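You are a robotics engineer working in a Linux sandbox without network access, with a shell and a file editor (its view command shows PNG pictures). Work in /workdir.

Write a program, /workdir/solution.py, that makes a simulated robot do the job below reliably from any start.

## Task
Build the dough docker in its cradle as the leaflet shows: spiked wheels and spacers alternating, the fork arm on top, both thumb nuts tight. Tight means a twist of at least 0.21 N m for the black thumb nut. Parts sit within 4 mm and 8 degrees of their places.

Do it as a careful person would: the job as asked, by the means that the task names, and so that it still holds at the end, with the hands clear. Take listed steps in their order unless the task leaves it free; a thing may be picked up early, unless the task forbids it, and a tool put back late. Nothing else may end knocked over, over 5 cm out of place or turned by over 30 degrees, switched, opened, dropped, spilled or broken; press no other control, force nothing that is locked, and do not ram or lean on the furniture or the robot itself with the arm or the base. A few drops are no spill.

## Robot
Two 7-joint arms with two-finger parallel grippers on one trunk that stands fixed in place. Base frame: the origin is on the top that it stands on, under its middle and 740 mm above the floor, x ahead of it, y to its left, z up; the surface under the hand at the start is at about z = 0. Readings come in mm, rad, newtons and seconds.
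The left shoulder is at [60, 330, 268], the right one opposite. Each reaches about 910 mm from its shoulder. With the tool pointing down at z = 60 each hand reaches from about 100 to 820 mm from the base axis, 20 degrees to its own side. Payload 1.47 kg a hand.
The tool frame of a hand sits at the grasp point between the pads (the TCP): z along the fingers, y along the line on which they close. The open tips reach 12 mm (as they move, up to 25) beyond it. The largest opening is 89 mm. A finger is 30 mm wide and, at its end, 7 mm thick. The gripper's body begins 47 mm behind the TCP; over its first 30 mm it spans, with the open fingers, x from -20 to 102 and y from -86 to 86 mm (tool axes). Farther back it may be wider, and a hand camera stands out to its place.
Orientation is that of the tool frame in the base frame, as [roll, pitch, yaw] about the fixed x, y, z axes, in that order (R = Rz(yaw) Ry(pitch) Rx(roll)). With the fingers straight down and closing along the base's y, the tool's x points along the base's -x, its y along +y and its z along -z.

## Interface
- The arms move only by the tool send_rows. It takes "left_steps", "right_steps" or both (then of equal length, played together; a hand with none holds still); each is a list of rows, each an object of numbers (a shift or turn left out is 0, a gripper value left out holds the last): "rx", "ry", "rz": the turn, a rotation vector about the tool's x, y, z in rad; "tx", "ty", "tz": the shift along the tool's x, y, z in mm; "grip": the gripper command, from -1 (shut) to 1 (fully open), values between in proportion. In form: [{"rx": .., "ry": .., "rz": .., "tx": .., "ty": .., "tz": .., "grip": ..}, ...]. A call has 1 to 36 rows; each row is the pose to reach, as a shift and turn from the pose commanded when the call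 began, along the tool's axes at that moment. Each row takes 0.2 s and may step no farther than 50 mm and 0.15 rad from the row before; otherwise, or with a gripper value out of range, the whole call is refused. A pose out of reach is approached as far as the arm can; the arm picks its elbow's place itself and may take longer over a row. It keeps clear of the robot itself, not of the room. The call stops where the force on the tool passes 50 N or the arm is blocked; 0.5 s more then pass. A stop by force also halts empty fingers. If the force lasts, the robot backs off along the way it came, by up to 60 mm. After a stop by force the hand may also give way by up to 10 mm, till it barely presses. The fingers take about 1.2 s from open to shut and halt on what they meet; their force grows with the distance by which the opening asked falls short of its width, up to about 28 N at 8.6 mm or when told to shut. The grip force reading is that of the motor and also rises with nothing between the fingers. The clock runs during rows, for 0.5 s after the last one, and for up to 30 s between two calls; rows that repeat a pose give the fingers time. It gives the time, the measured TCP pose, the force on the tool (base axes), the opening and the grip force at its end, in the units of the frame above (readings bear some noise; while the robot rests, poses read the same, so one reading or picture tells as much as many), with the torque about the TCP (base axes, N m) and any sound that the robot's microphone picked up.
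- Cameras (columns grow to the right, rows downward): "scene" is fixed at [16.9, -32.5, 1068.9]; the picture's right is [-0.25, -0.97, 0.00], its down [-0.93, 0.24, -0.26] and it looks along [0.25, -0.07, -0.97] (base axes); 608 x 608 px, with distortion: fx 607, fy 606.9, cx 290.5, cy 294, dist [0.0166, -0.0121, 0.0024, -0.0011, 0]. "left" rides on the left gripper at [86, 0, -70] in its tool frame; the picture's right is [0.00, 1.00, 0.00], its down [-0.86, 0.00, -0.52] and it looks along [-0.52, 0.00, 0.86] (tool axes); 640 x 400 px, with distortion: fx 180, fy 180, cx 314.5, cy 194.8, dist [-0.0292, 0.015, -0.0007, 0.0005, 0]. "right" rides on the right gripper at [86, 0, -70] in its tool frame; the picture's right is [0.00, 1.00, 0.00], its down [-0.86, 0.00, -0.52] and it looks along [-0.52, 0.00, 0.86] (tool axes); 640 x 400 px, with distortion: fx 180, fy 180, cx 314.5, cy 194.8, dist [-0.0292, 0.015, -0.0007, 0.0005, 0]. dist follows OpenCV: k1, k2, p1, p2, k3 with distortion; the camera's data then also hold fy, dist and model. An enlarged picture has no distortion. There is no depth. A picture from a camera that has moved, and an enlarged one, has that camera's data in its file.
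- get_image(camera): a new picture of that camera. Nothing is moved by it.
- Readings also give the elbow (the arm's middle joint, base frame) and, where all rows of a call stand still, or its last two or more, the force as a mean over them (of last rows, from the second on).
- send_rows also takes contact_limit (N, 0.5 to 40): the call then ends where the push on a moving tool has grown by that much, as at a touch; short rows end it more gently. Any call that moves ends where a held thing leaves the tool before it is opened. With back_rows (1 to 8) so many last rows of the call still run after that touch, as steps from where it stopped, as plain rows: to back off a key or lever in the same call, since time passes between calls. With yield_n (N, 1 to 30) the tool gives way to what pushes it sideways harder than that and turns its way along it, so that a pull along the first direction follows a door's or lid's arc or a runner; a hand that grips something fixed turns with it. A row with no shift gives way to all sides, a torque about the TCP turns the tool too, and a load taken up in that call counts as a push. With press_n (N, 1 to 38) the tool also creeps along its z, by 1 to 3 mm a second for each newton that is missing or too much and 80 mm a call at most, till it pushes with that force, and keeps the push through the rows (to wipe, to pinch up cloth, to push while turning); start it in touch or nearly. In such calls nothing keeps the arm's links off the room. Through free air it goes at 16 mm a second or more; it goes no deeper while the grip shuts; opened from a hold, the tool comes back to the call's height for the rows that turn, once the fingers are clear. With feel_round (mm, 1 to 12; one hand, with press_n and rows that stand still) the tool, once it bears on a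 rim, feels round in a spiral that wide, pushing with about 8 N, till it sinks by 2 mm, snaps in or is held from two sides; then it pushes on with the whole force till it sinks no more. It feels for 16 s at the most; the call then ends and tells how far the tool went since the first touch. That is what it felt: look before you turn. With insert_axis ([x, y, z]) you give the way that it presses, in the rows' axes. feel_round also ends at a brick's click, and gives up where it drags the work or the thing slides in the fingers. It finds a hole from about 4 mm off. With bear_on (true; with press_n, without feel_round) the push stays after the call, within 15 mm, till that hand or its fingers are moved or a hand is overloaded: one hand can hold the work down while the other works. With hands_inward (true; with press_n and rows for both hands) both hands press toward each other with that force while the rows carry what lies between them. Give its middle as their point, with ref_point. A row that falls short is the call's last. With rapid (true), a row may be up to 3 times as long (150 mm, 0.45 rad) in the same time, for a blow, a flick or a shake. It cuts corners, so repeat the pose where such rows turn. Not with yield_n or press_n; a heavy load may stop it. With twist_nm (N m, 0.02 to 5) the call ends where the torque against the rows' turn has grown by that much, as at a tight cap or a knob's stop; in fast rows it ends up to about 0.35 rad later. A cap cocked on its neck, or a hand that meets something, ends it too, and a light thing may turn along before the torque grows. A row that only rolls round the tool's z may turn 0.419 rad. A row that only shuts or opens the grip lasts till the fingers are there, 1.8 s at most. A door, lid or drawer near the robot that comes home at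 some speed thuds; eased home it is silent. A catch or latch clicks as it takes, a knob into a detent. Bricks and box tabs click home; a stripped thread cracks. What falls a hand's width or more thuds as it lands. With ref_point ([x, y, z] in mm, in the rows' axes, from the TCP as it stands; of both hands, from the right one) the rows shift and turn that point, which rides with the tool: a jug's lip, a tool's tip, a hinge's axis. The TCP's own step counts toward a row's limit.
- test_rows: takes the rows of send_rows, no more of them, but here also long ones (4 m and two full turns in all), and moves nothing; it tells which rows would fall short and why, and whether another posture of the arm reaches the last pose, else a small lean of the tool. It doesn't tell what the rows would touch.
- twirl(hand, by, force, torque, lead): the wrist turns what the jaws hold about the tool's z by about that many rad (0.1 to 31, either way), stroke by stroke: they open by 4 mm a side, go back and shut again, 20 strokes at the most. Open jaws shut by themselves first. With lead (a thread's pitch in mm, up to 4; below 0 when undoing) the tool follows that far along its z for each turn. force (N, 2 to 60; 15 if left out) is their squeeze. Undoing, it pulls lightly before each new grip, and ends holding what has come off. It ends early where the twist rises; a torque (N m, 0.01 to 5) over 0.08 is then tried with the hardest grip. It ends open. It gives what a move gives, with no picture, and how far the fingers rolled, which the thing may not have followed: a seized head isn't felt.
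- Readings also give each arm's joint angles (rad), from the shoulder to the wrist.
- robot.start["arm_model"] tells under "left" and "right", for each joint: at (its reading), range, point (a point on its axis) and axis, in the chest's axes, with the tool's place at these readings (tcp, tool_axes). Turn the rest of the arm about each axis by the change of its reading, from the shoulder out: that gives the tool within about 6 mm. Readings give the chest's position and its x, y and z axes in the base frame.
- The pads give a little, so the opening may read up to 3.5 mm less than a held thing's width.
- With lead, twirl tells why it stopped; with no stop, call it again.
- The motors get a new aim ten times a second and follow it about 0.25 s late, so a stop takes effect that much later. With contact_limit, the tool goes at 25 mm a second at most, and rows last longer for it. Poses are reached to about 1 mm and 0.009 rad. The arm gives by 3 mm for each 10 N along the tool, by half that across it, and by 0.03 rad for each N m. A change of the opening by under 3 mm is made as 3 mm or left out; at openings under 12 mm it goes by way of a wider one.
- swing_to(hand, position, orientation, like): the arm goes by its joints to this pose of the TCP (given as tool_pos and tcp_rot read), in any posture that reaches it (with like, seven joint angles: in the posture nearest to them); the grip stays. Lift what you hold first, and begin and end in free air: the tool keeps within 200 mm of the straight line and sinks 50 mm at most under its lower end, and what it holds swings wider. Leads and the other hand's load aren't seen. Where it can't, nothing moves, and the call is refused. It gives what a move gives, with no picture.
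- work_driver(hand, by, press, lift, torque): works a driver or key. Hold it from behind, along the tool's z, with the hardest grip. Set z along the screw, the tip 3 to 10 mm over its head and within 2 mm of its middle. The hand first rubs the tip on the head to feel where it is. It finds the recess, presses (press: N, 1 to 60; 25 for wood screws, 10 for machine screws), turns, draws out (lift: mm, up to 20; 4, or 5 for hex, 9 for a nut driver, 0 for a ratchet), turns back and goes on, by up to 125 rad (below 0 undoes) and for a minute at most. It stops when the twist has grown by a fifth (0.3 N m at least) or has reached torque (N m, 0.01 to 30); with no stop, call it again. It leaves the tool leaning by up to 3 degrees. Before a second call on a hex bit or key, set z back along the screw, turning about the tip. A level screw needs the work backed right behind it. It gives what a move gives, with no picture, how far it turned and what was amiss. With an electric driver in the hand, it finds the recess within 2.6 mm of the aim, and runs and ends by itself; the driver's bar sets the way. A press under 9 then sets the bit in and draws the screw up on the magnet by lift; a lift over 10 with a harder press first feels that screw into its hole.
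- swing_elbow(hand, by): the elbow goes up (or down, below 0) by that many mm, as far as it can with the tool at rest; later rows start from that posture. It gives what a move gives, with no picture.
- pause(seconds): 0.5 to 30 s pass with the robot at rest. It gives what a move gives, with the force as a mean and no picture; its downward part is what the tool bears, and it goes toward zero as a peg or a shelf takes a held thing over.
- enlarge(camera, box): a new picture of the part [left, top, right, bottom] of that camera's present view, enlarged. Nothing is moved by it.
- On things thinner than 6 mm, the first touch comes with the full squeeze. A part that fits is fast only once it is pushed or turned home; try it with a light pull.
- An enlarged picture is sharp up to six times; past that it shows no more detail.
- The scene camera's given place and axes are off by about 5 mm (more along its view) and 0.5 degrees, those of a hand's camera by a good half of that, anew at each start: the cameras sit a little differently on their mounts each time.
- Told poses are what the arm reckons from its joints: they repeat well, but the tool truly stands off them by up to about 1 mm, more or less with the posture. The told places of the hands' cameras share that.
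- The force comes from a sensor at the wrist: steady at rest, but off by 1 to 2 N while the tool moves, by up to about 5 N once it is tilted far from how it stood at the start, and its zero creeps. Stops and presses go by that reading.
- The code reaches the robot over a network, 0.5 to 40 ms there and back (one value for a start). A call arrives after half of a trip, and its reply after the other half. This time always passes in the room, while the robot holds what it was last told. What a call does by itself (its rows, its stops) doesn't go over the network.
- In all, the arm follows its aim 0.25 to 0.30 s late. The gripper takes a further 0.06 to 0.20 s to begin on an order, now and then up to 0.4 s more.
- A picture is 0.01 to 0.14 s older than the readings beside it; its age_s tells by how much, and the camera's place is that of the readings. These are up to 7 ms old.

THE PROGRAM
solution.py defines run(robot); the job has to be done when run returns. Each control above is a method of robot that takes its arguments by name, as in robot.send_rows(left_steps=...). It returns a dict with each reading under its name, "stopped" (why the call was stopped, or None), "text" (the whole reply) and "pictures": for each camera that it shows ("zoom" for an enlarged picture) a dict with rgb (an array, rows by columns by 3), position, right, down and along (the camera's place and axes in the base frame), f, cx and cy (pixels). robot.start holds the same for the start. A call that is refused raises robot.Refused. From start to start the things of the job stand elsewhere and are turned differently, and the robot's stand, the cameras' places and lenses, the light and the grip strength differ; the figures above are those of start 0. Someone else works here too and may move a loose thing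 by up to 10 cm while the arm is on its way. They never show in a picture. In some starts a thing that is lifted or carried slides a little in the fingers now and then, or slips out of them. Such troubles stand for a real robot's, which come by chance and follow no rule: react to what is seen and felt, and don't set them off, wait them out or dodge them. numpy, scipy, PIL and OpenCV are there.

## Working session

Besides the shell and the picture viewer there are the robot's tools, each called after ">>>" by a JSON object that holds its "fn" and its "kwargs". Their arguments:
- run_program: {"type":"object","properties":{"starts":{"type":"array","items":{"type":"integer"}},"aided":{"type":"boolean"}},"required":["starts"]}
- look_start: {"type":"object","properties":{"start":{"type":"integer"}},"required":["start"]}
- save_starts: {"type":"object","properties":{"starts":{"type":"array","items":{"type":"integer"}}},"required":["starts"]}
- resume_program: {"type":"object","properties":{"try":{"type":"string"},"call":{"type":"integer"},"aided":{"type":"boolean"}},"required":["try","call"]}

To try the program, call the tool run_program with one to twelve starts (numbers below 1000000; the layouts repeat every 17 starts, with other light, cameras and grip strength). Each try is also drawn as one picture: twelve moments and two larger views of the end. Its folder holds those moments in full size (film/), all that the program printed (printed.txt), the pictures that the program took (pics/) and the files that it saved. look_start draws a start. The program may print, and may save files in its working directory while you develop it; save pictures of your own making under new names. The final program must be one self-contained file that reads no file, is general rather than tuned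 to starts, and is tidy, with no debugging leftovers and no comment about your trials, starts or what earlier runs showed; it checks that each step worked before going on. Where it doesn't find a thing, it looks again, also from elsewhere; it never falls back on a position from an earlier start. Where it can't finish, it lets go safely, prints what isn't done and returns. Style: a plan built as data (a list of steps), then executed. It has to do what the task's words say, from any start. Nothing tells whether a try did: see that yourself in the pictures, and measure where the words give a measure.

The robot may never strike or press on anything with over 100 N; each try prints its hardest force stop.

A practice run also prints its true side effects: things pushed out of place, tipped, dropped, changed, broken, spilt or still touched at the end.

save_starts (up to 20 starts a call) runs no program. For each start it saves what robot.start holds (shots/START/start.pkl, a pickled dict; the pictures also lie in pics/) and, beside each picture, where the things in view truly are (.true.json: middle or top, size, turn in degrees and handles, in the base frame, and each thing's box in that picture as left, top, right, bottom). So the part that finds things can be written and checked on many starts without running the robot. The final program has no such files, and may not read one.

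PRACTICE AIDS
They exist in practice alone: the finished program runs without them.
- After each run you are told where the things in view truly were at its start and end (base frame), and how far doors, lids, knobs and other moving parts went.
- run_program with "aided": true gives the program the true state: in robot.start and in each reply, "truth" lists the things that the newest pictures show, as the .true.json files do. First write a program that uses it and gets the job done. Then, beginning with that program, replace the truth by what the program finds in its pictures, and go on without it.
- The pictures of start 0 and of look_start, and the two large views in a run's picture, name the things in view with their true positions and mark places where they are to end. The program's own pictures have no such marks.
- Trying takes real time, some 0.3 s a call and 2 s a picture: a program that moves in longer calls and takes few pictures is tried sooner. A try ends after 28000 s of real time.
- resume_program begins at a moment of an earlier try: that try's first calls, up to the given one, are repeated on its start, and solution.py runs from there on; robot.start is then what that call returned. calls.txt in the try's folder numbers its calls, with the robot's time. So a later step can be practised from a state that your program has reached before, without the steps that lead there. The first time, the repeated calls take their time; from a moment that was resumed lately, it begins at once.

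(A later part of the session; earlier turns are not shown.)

View /workdir/v/a.png

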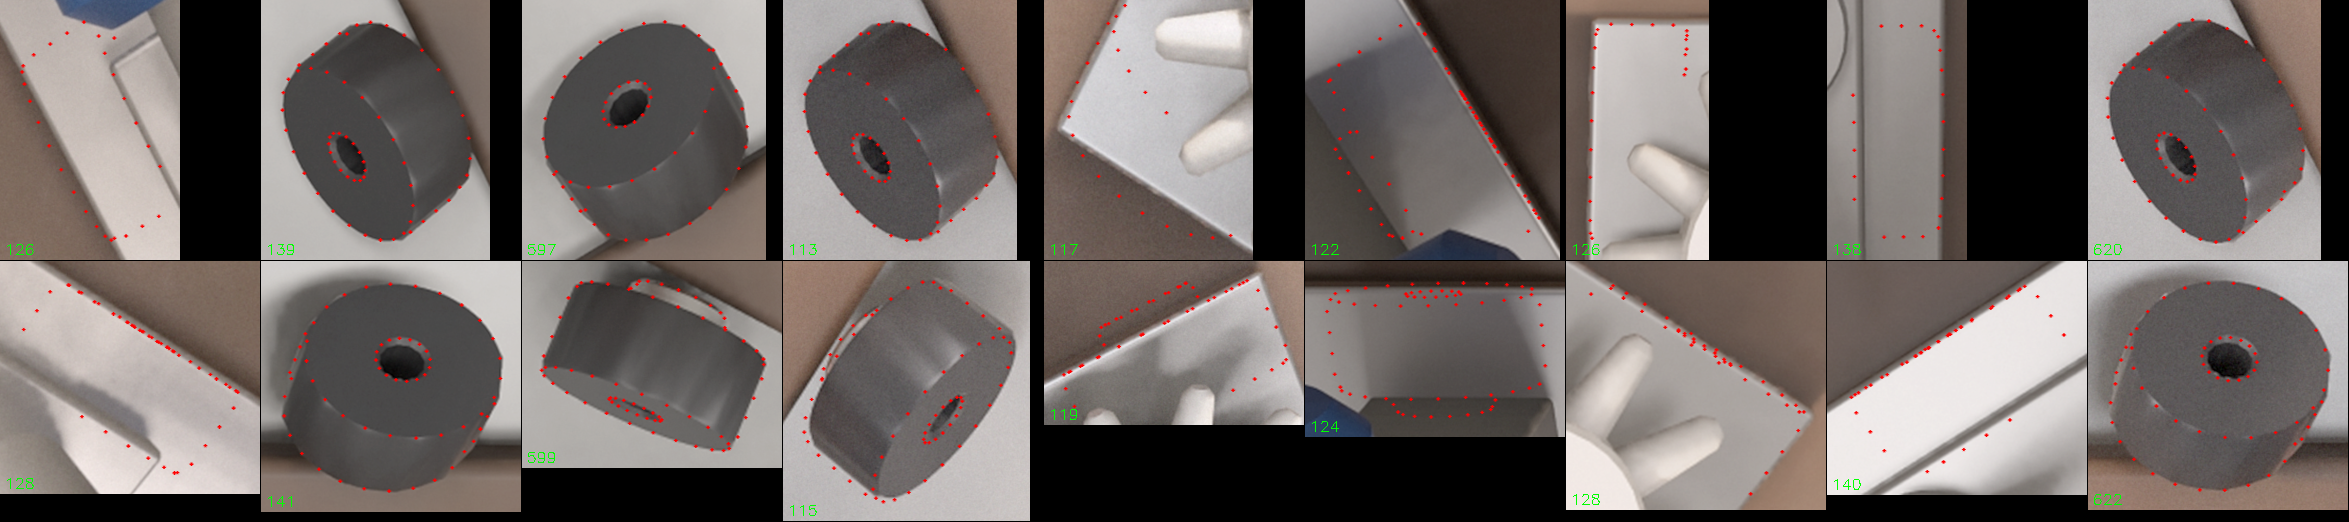

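```bash
cd /workdir && wc -l src/*.py && ls runs | tail -15
```

```text
  115 src/a_base.py
  100 src/b_shapes.py
  155 src/c_parts.py
  140 src/d_view.py
  225 src/e_fit.py
  261 src/f_arm.py
  227 src/g_pilot.py
  186 src/h_scout.py
  467 src/i_fitter.py
   29 src/j_plan.py
 1905 total
029_start34
030_start34
031_start34
032_start51
032_start52
032_start54
032_start55
032_start56
032_start57
032_start59
032_start62
032_start63
032_start64
032_start65
032_start67
```

```bash
cd /workdir && cat src/a_base.py src/b_shapes.py src/c_parts.py src/d_view.py
```

```text
"""Builds the dough docker in its cradle: frame, wheels and spacers, fork arm, thumb nuts.

Lengths are in mm, angles in rad, poses are 4 x 4 matrices in the base frame.
"""
import contextlib
import copy
import functools
import itertools
import math
from dataclasses import dataclass

import cv2
import numpy as np
from scipy import ndimage
from scipy.spatial.transform import Rotation

# ---------------------------------------------------------------- geometry

UP = np.array([0.0, 0.0, 1.0])


class Trouble(Exception):
    """A step did not work out."""


class NoWay(Trouble):
    """An arm cannot get there, and has not tried to."""


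def wrap(angle, period=2 * math.pi):
    return (angle + period / 2) % period - period / 2


def unit(vector):
    return vector / np.linalg.norm(vector, axis=-1, keepdims=True)


def pose(position=(0, 0, 0), turn=(0, 0, 0)):
    """A pose from a position and a rotation vector."""
    result = np.eye(4)
    result[:3, :3] = cv2.Rodrigues(np.array(turn, float))[0]
    result[:3, 3] = position
    return result


def upright(position, yaw=0.0):
    return pose(position, (0, 0, yaw))


def shifted(frame, shift):
    result = frame.copy()
    result[:3, 3] += shift
    return result


def turned_about(point, turn):
    return pose(point, turn) @ pose(-np.asarray(point, float))


def turn_of(frame):
    return Rotation.from_matrix(frame[:3, :3]).as_rotvec()


def yaw_of(frame):
    return math.atan2(frame[1, 0], frame[0, 0])


def tilt_of(frame):
    return math.acos(np.clip(frame[2, 2], -1, 1))


def apply(frame, points):
    return np.asarray(points, float) @ frame[:3, :3].T + frame[:3, 3]


def inverse(frame):
    return np.linalg.inv(frame)


def tool_pose(position, heading, lean=0.0):
    """Fingers down, the camera looking toward `heading`; a lean above 0 raises the camera."""
    return upright(position, heading) @ np.diag([-1.0, 1.0, -1.0, 1.0]) @ pose(turn=(0, lean, 0))


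def heading_of(tool):
    return math.atan2(-tool[0, 1], tool[1, 1])


def twist_between(start, end):
    """The shift and the rotation vector that lead from one pose to another, in the first one's axes."""
    change = inverse(start) @ end
    return np.array([change[:3, 3], turn_of(change)])


def between(start, end, pace):
    """Poses along the straight way from one pose to another, at most `pace` mm apart."""
    twist = twist_between(start, end)
    count = max(math.ceil(max(np.linalg.norm(twist, axis=1) * (1, 200)) / pace), 1)
    return [start @ pose(*twist * (index + 1) / count) for index in range(count)]


def level_distance(one, other):
    return math.hypot(one[0] - other[0], one[1] - other[1])


def grid(*axes):
    """All points of the lattice spanned by the given coordinates."""
    return np.stack(np.meshgrid(*axes, indexing="ij"), -1).reshape(-1, len(axes)).astype(float)


def compass(angles):
    angles = np.asarray(angles, float)
    return np.stack([np.cos(angles), np.sin(angles), np.zeros_like(angles)], -1)


# ---------------------------------------------------------------- solids and their edges

@dataclass
class Solid:
    """A box, or a cylinder about its z, given by its middle's pose and its half sizes."""
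    frame: np.ndarray
    half: np.ndarray
    round: bool = False

    def at(self, frame):
        return Solid(frame @ self.frame, self.half, self.round)

    def local(self, points):
        return (points - self.frame[:3, 3]) @ self.frame[:3, :3]

    def distance(self, points):
        """The points' distances from the surface, below 0 inside."""
        local = np.abs(self.local(points))
        if self.round:
            local = np.stack([np.hypot(local[..., 0], local[..., 1]), local[..., 2]], -1)
        over = local - self.half[-local.shape[-1]:]
        return np.linalg.norm(np.maximum(over, 0), axis=-1) + np.minimum(over.max(-1), 0)

    def hides(self, eye, points, swell):
        """Which points lie behind this solid, grown by `swell`, as seen from the eye."""
        start = self.local(eye)
        way = self.local(points) - start + 1e-9
        half = self.half + swell
        near, far = np.sort([(-half - start) / way, (half - start) / way], axis=0)
        enter, leave = np.maximum(near.max(-1), 0), np.minimum(far.min(-1), 1)
        if self.round:
            square = (way[:, :2] ** 2).sum(-1)
            middle = -(way[:, :2] @ start[:2]) / square
            spread = np.sqrt(np.maximum(middle ** 2 - (start[:2] @ start[:2] - half[0] ** 2) / square, 0))
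            enter, leave = np.maximum(enter, middle - spread), np.minimum(leave, middle + spread)
        return enter < leave

    def skin(self, spacing):
        """Points spread over the surface."""
        counts = np.ceil(2 * self.half / spacing).astype(int) + 1
        points = grid(*(np.linspace(-1, 1, count) for count in counts))
        points = points[np.abs(points).max(1) == 1]
        if self.round:
            points[:, :2] /= np.maximum(np.linalg.norm(points[:, :2], axis=1, keepdims=True), 1)
        return apply(self.frame, points * self.half)


def box(x, y, z):
    spans = np.sort(np.array([x, y, z], float))
    return Solid(pose(spans.mean(1)), (spans[:, 1] - spans[:, 0]) / 2)


def cylinder(radius, z, frame=np.eye(4)):
    return Solid(frame @ pose((0, 0, np.mean(z))), np.array([radius, radius, (z[1] - z[0]) / 2]), True)


def rod(start, end, radius):
    way = end - start
    turn = unit(np.cross(UP, way) + 1e-9) * math.acos(unit(way)[2])
    return cylinder(radius, (0, np.linalg.norm(way)), pose(start, turn))


def is_clear(points, solids, margin=0.3):
    """Whether all the points keep a margin from all the solids."""
    few = points[::max(len(points) // 400, 1)]
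    middle = few.mean(0)
    radius = np.linalg.norm(few - middle, axis=1).max()
    return not any(solid.distance(middle) < radius + margin + 30 and solid.distance(few).min() < margin + 30
                   and solid.distance(points).min() < margin for solid in solids)


# A sample of an edge is a row of seven: a point, the edge's direction there and a radius. With a
# radius the point lies on the axis of something round, whose outline shows that far beside it.

def ring(radius, z, count=24):
    angles = np.arange(count) * 2 * math.pi / count
    return np.column_stack([radius * compass(angles) + z * UP, compass(angles + math.pi / 2), np.zeros(count)])


def stroke(start, end, count, radii=(0, 0)):
    start, end = np.array(start, float), np.array(end, float)
    parts = (np.arange(count)[:, None] + 0.5) / count
    return np.column_stack([start + parts * (end - start), np.tile(unit(end - start), (count, 1)),
                            radii[0] + parts * (radii[1] - radii[0])])


def flanks(start, end, radii, count):
    return np.vstack([stroke(start, end, count, side * np.array(radii)) for side in (1, -1)])


def rectangle(x, y, z, counts):
    corners = [(x[0], y[0], z), (x[1], y[0], z), (x[1], y[1], z), (x[0], y[1], z)]
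    return np.vstack([stroke(corners[side - 1], corners[side], counts[1 - side % 2]) for side in range(4)])


def placed(frame, *edges):
    edges = np.vstack(edges)
    return np.column_stack([apply(frame, edges[:, :3]), edges[:, 3:6] @ frame[:3, :3].T, edges[:, 6]])


# ---------------------------------------------------------------- the parts

@dataclass(eq=False)
class Shape:
    """What a kind of thing looks like and how much room it takes, in its own frame."""
    name: str
    solids: list                # hide its own edges
    edges: np.ndarray
    count: int = 1
    rim: list = ()              # take up room as well
    holder: list = ()           # what it stands on at first
    period: float = 2 * math.pi  # it looks the same after this turn about z; 0 for any turn
    reversible: bool = False
    face: float = None          # the height of the edges that give it away from above
    tint: str = None            # the colour that gives it away
    floors: tuple = ()          # heights that it may rest on
    tilts: tuple = ()           # tilts, in degrees, that it may rest at
    width: float = 0.0          # between the jaws
    grip: np.ndarray = None     # the tool's axes in an upright grasp, at the point held
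    styles: tuple = ((3.0, 0.0),)   # grasps to fit it with: how far the tips reach past that point, and the lean

    def __post_init__(self):
        self.bulk = [*self.solids, *self.rim]
        self.hull = np.vstack([solid.skin(max(solid.half) / 4) for solid in self.bulk])
        self.size = float(np.linalg.norm(self.hull, axis=1).max())
        self.turns = np.arange(0, 2 * math.pi - 0.01, self.period or math.pi / 12)
        if self.grip is None:
            self.grip = tool_pose(0, 0.0)

    def foot(self, frame):
        """The height of its lowest point in that pose."""
        return float(apply(frame, self.hull)[:, 2].min())

    def gap(self, frame):
        """How far it hovers, in that pose, above the nearest of its floors."""
        return min((self.foot(frame) - floor for floor in self.floors), key=abs)


BOARD_TOP = 14.0
AXLE, POST = pose((-85, 0, 0)), pose((-25, 0, 0))
COLLAR_TOP, SHOULDER, STUD_TOP, HANDLE_HEIGHT = 11.0, 137.6, 154.6, 74.0
SEAT = pose((55, 0, 0))
POCKET_DEPTH = 8.0
LEAFLET = Solid(pose((258, 272, 113), (0, 0.53, 0)), np.array([15.0, 225, 155]))    # from the board's middle


def model_frame():
    handle = pose((0, 0, HANDLE_HEIGHT), (0, math.pi / 2, 0))
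    solids = [box((-100, -10), (-13, 13), (0, 7.2)), cylinder(10.5, (0, COLLAR_TOP), AXLE),
              cylinder(13.5, (1, 96), handle), cylinder(9.5, (-3, 100), handle), cylinder(5, (-25, 0), handle)]
    edges = [rectangle((-99.5, -10.5), (-12.5, 12.5), 7.6, (10, 5)), placed(AXLE, ring(10.5, COLLAR_TOP, 16)),
             placed(handle, flanks((0, 0, 3), (0, 0, 94), (13.5, 13.5), 10), ring(13.5, 1, 16), ring(13.5, 96, 16))]
    for column, radius in ((AXLE, 6.0), (POST, 7.0)):
        solids += [cylinder(radius, (0, SHOULDER - 1), column), cylinder(3, (SHOULDER - 1, STUD_TOP - 1), column)]
        edges.append(placed(column, flanks((0, 0, 15), (0, 0, 134), (radius, radius), 8), ring(2, STUD_TOP, 16),
                            flanks((0, 0, 140), (0, 0, 153), (3, 3), 3), ring(radius, SHOULDER - 1, 16),
                            ring(radius - 1, SHOULDER, 16)))
    stand = [box((-115, 90), (-80, 25), (-4, 0)), box((58, 78), (-14, 14), (0, 60))]
    studs = [cylinder(3.5, (SHOULDER - 1, STUD_TOP), column) for column in (AXLE, POST)]
    return Shape("frame", solids, np.vstack(edges), rim=studs, holder=stand, tint="blue", floors=(18, 23, BOARD_TOP),
                 width=27.0, grip=tool_pose((8, 0, 78), 0.0),
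                 styles=((13.0, 0.58), (13.0, 0.3), (13.0, 0.8), (13.0, 0.16)))


def model_cradle():
    """The cradle, with the middle of its pocket's floor as the origin."""
    rest = (112.3, 127.3)
    solids = [box((-90.2, 159.8), (-50, 50), (-9, 0)), box(rest, (-19.7, 19.7), (0, 60))]
    edges = [rectangle((-89.4, 159.0), (-49.2, 49.2), 0, (14, 7))]
    for side in (1, -1):
        solids += [box((-52, 52), (14 * side, 20 * side), (0, POCKET_DEPTH)),
                   box((46 * side, 52 * side), (-20, 20), (0, POCKET_DEPTH)),
                   box(rest, (15 * side, 19.7 * side), (60, 74))]
        edges += [rectangle(rest, (15 * side, 19.7 * side), 74, (3, 1)),
                  *(stroke((x, 19.7 * side, 3), (x, 19.7 * side, 71), 6) for x in rest)]
    for length, width in ((51.9, 19.9), (46.0, 14.0)):
        edges += [rectangle((-length, length), (-width, width), z, (12, 6)) for z in (0, 7.8)]
    return Shape("cradle", solids, np.vstack(edges), face=7.8, floors=(BOARD_TOP,))


def model_wheel():
    spike = np.vstack([flanks((18.5, 0, 0), (26, 0, 0), (3.2, 2.3), 2), stroke((28.5, -1, 0), (28.5, 1, 0), 1)])
    edges = [ring(17, 4.3), ring(6.5, 4.3, 16), *(placed(upright(0, k * math.pi / 6), spike) for k in range(12))]
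    peg = [box((-30, 30), (-30, 30), (-17, -13)), cylinder(10, (-13, -5)), cylinder(5.5, (-5, 5))]
    return Shape("spiked wheel", [cylinder(17, (-4.3, 4.3))], np.vstack(edges), 7,
                 rim=[cylinder(28.5, (-2, 2)), cylinder(16, (-5, 5))], holder=peg, period=math.pi / 6,
                 reversible=True, face=0.0, floors=(26, BOARD_TOP, 0), tilts=(15, 30, 50), width=54.7,
                 grip=tool_pose(0, math.pi / 12), styles=((5.0, 0.0), (3.0, 0.0)))


def model_spacer():
    edges = [flanks((0, 0, -3.8), (0, 0, 3.8), (12.5, 12.5), 3)]
    for z in (3.8, -3.8):
        edges += [ring(12.5, z), ring(6.5, z, 16)]
    return Shape("spacer", [cylinder(12.5, (-3.8, 3.8))], np.vstack(edges), 6, rim=[cylinder(11.8, (-4.5, 4.5))],
                 period=0, reversible=True, tint="blue", floors=(BOARD_TOP, 0), tilts=(22, 45, 68, 90), width=25.0)


def model_fork():
    edges = [rectangle((-44.6, 44.6), (-12.6, 12.6), 3, (10, 4)),
             *(placed(pose((x, 0, 0)), ring(4, 3, 20)) for x in (-30, 30))]
    rails = [box((x - 3, x + 3), (-19, 19), (-11, -3)) for x in (-15, 15)]
    return Shape("fork arm", [box((-45, 45), (-13, 13), (-3, 3))], np.vstack(edges), holder=rails, period=math.pi,
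                 reversible=True, face=3.0, floors=(26, BOARD_TOP, 0), tilts=(15, 30), width=26.0,
                 styles=((2.0, 0.0),))


def model_nut():
    edges = [ring(14.3, 8.5), ring(4, 8.5, 16), ring(14.3, -4.5), flanks((0, 0, -4), (0, 0, 8), (14.8, 14.8), 4),
             ring(6.7, -8.3, 16), flanks((0, 0, -8), (0, 0, -5), (7.2, 7.2), 2)]
    return Shape("thumb nut", [cylinder(14.3, (-4.5, 8.5)), cylinder(6.7, (-8.3, -4.5))], np.vstack(edges), 2,
                 rim=[cylinder(14.9, (-4, 8))], period=0, face=8.5, tint="dark", floors=(BOARD_TOP, 0),
                 tilts=(22, 45, 68, 90, 120, 150, 180), width=30.0, styles=((4.0, 0.0),))


def model_board():
    """The work board, with its top's middle as the origin; its holder is the room around it."""
    room = [box((-900, 900), (-1200, 1400), (-100, -BOARD_TOP)), box((-900, 900), (-900, -565), (-100, 1500)),
            box((365, 900), (-1200, 1400), (-100, 1500)), box((-300, 900), (817, 1400), (-100, 500)),
            cylinder(130, (-20, 30), pose((-15, 717, 0))), LEAFLET]
    return Shape("board", [box((-160, 160), (-440, 440), (-BOARD_TOP, 0))],
                 rectangle((-160, 160), (-440, 440), 0, (20, 50)), holder=room)


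FRAME, CRADLE, WHEEL, SPACER, FORK, NUT, BOARD = (model() for model in (
    model_frame, model_cradle, model_wheel, model_spacer, model_fork, model_nut, model_board))


@dataclass(eq=False)
class Thing:
    """A thing whose pose is known."""
    shape: Shape
    frame: np.ndarray
    width: float = 0.0      # between the jaws, if it is not held the usual way

    def __post_init__(self):
        self.width = self.width or self.shape.width

    @property
    def position(self):
        return self.frame[:3, 3]

    @property
    def lies_flat(self):
        return abs(self.frame[2, 2]) > 0.99

    @property
    def solids(self):
        return [solid.at(self.frame) for solid in self.shape.bulk]

    @property
    def hull(self):
        return apply(self.frame, self.shape.hull)


# ---------------------------------------------------------------- pictures

FAINT_EDGE = 0.08


def camera_frame(picture):
    """The told pose of a picture's camera: x to the right, y down, z along its view."""
    result = np.eye(4)
    axes = np.column_stack([picture["right"], picture["down"], picture["along"]])
    result[:3, :3] = Rotation.from_matrix(axes).as_matrix()
    result[:3, 3] = picture["position"]
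    return result


def lookup(image, pixels):
    """An image's values at pixels given in an array of rows by columns by 2."""
    return cv2.remap(image, pixels.astype(np.float32), None, cv2.INTER_LINEAR, borderMode=cv2.BORDER_REPLICATE)


def slant_field(image, sigma):
    """Each pixel's edge normal at twice its angle, as long as the edge is clear (0 to 1)."""
    dx, dy = (cv2.Sobel(image, -1, *order, scale=1 / 8) for order in ((1, 0), (0, 1)))
    xx, yy, xy = (dx * dx).sum(-1), (dy * dy).sum(-1), (dx * dy).sum(-1)
    faint = (FAINT_EDGE * (image.mean(-1) + 20) / (2 * sigma + 1)) ** 2
    return np.dstack([xx - yy, 2 * xy]) / (xx + yy + faint)[..., None]


def slant(directions):
    """What slant_field holds on a clear edge that runs in the given direction."""
    x, y = unit(directions).T
    return np.column_stack([y * y - x * x, -2 * x * y])


class View:
    """A picture, its camera's pose, and the solids known to stand in front of the camera."""

    def __init__(self, picture, mend=np.eye(4), screens=()):
        self.rgb = picture["rgb"]
        self.frame = camera_frame(picture) @ mend
        self.focal = np.array([picture["f"], picture.get("fy", picture["f"])])
        self.middle = np.array([picture["cx"], picture["cy"]])
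        self.distortion = picture.get("dist")
        self.size = np.array(self.rgb.shape[1::-1])
        self.screens = list(screens)
        self.blurred, self.slants = {}, {}

    @property
    def eye(self):
        return self.frame[:3, 3]

    def project(self, points):
        local = (np.asarray(points, float) - self.eye) @ self.frame[:3, :3]
        flat = local[..., :2] / np.maximum(local[..., 2:], 1e-3)
        if self.distortion is not None:
            square = np.minimum((flat ** 2).sum(-1, keepdims=True), 5.0)
            flat = flat * (1 + self.distortion[0] * square + self.distortion[1] * square ** 2)
        return self.middle + self.focal * flat

    def grain(self, point):
        """The size of a pixel at a point."""
        return max(float((point - self.eye) @ self.frame[:3, 2]), 1.0) / self.focal[0]

    def shows(self, points):
        pixels = self.project(points)
        seen = ((pixels > 3) & (pixels < self.size - 4)).all(-1)
        rays = unit(points - self.eye)
        for screen in self.screens:
            middle = screen.frame[:3, 3] - self.eye
            tangent = middle @ middle - screen.half @ screen.half
            near = seen & (rays @ middle > (math.sqrt(tangent) if tangent > 0 else -np.inf))
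            if near.any():
                seen[near] = ~screen.hides(self.eye, points[near], 0.7)
        return seen

    def behind(self, screens):
        """The same view with more solids in front of the camera."""
        view = copy.copy(self)
        view.screens = self.screens + screens
        return view

    def blur(self, pixels):
        """The picture blurred by about that many pixels, and the exact number."""
        sigma = 2 ** (round(2 * math.log2(max(pixels, 0.7))) / 2)
        if sigma not in self.blurred:
            self.blurred[sigma] = cv2.GaussianBlur(self.rgb.astype(np.float32), (0, 0), sigma)
        return self.blurred[sigma], sigma

    def onto(self, point, height):
        """Where the line of sight through a point meets a height."""
        return self.eye + (point - self.eye) * (height - self.eye[2]) / (point[2] - self.eye[2])

    def from_above(self, xs, ys, height):
        """The picture redrawn on a level lattice (rows along y), and where it is valid."""
        points = grid(xs, ys, [height])
        pixels = self.project(points).reshape(len(xs), len(ys), 2).transpose(1, 0, 2)
        return lookup(self.blur(0)[0], pixels), self.shows(points).reshape(len(xs), len(ys)).T

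    def outline(self, shape, frame):
        """The visible edge points of a shape, and the way across the edge at each."""
        edges = placed(frame, shape.edges)
        across = np.cross(edges[:, 3:6], unit(edges[:, :3] - self.eye))
        seen = np.linalg.norm(across, axis=1) > 0.15
        across = unit(across + 1e-9)
        points = edges[:, :3] + across * edges[:, 6:]
        seen &= self.shows(points)
        for solid in shape.solids:
            seen &= ~solid.at(frame).hides(self.eye, points, -0.25)
        return points, across, seen

    def edges_near(self, points, across, reach):
        """For each point, how far across the likeliest edge lies, and how clear it is from 0 to 1."""
        grain = self.grain(points.mean(0))
        step = max(reach / 8, grain / 2)
        image, sigma = self.blur(0.8 * step / grain)
        offsets = np.arange(-10, 11) * step
        profile = lookup(image, self.project(points[:, None] + across[:, None] * offsets[:, None]))
        slope = np.linalg.norm(profile[:, 2:] - profile[:, :-2], axis=-1)
        contrast = slope * (sigma + 0.5) * grain / step / (profile.mean((1, 2))[:, None] + 20)
        clear = (contrast ** 2 / (contrast ** 2 + FAINT_EDGE ** 2))[:, 1:-1]
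        before, here, after = slope[:, :-2], slope[:, 1:-1], slope[:, 2:]
        peaks = (here > before) & (here >= after)
        where = offsets[2:-2] + step * (before - after) / np.minimum(2 * (before + after) - 4 * here, -1e-6)
        merit = peaks * clear * np.sqrt(here) * np.exp(-(offsets[2:-2] / (6 * step)) ** 2)
        best = np.arange(len(points)), merit.argmax(1)
        return (where * peaks)[best], (clear * peaks)[best]

    def agreement(self, shape, frame, shifts, scale):
        """For each shift of a shape, how well the picture's edges run along its outline, up to 1."""
        points, across, seen = self.outline(shape, frame)
        if seen.sum() < 8:
            return np.zeros(len(shifts))
        points, along = points[seen], np.cross(unit(points - self.eye), across)[seen]
        image, sigma = self.blur(scale / self.grain(frame[:3, 3]))
        if sigma not in self.slants:
            self.slants[sigma] = slant_field(image, sigma)
        wanted = slant(self.project(points + 0.1 * along) - self.project(points))
        found = lookup(self.slants[sigma], self.project(points + shifts[:, None]))
        return np.einsum("spk,pk->s", found, wanted) / max(len(points), 0.3 * len(seen))
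```

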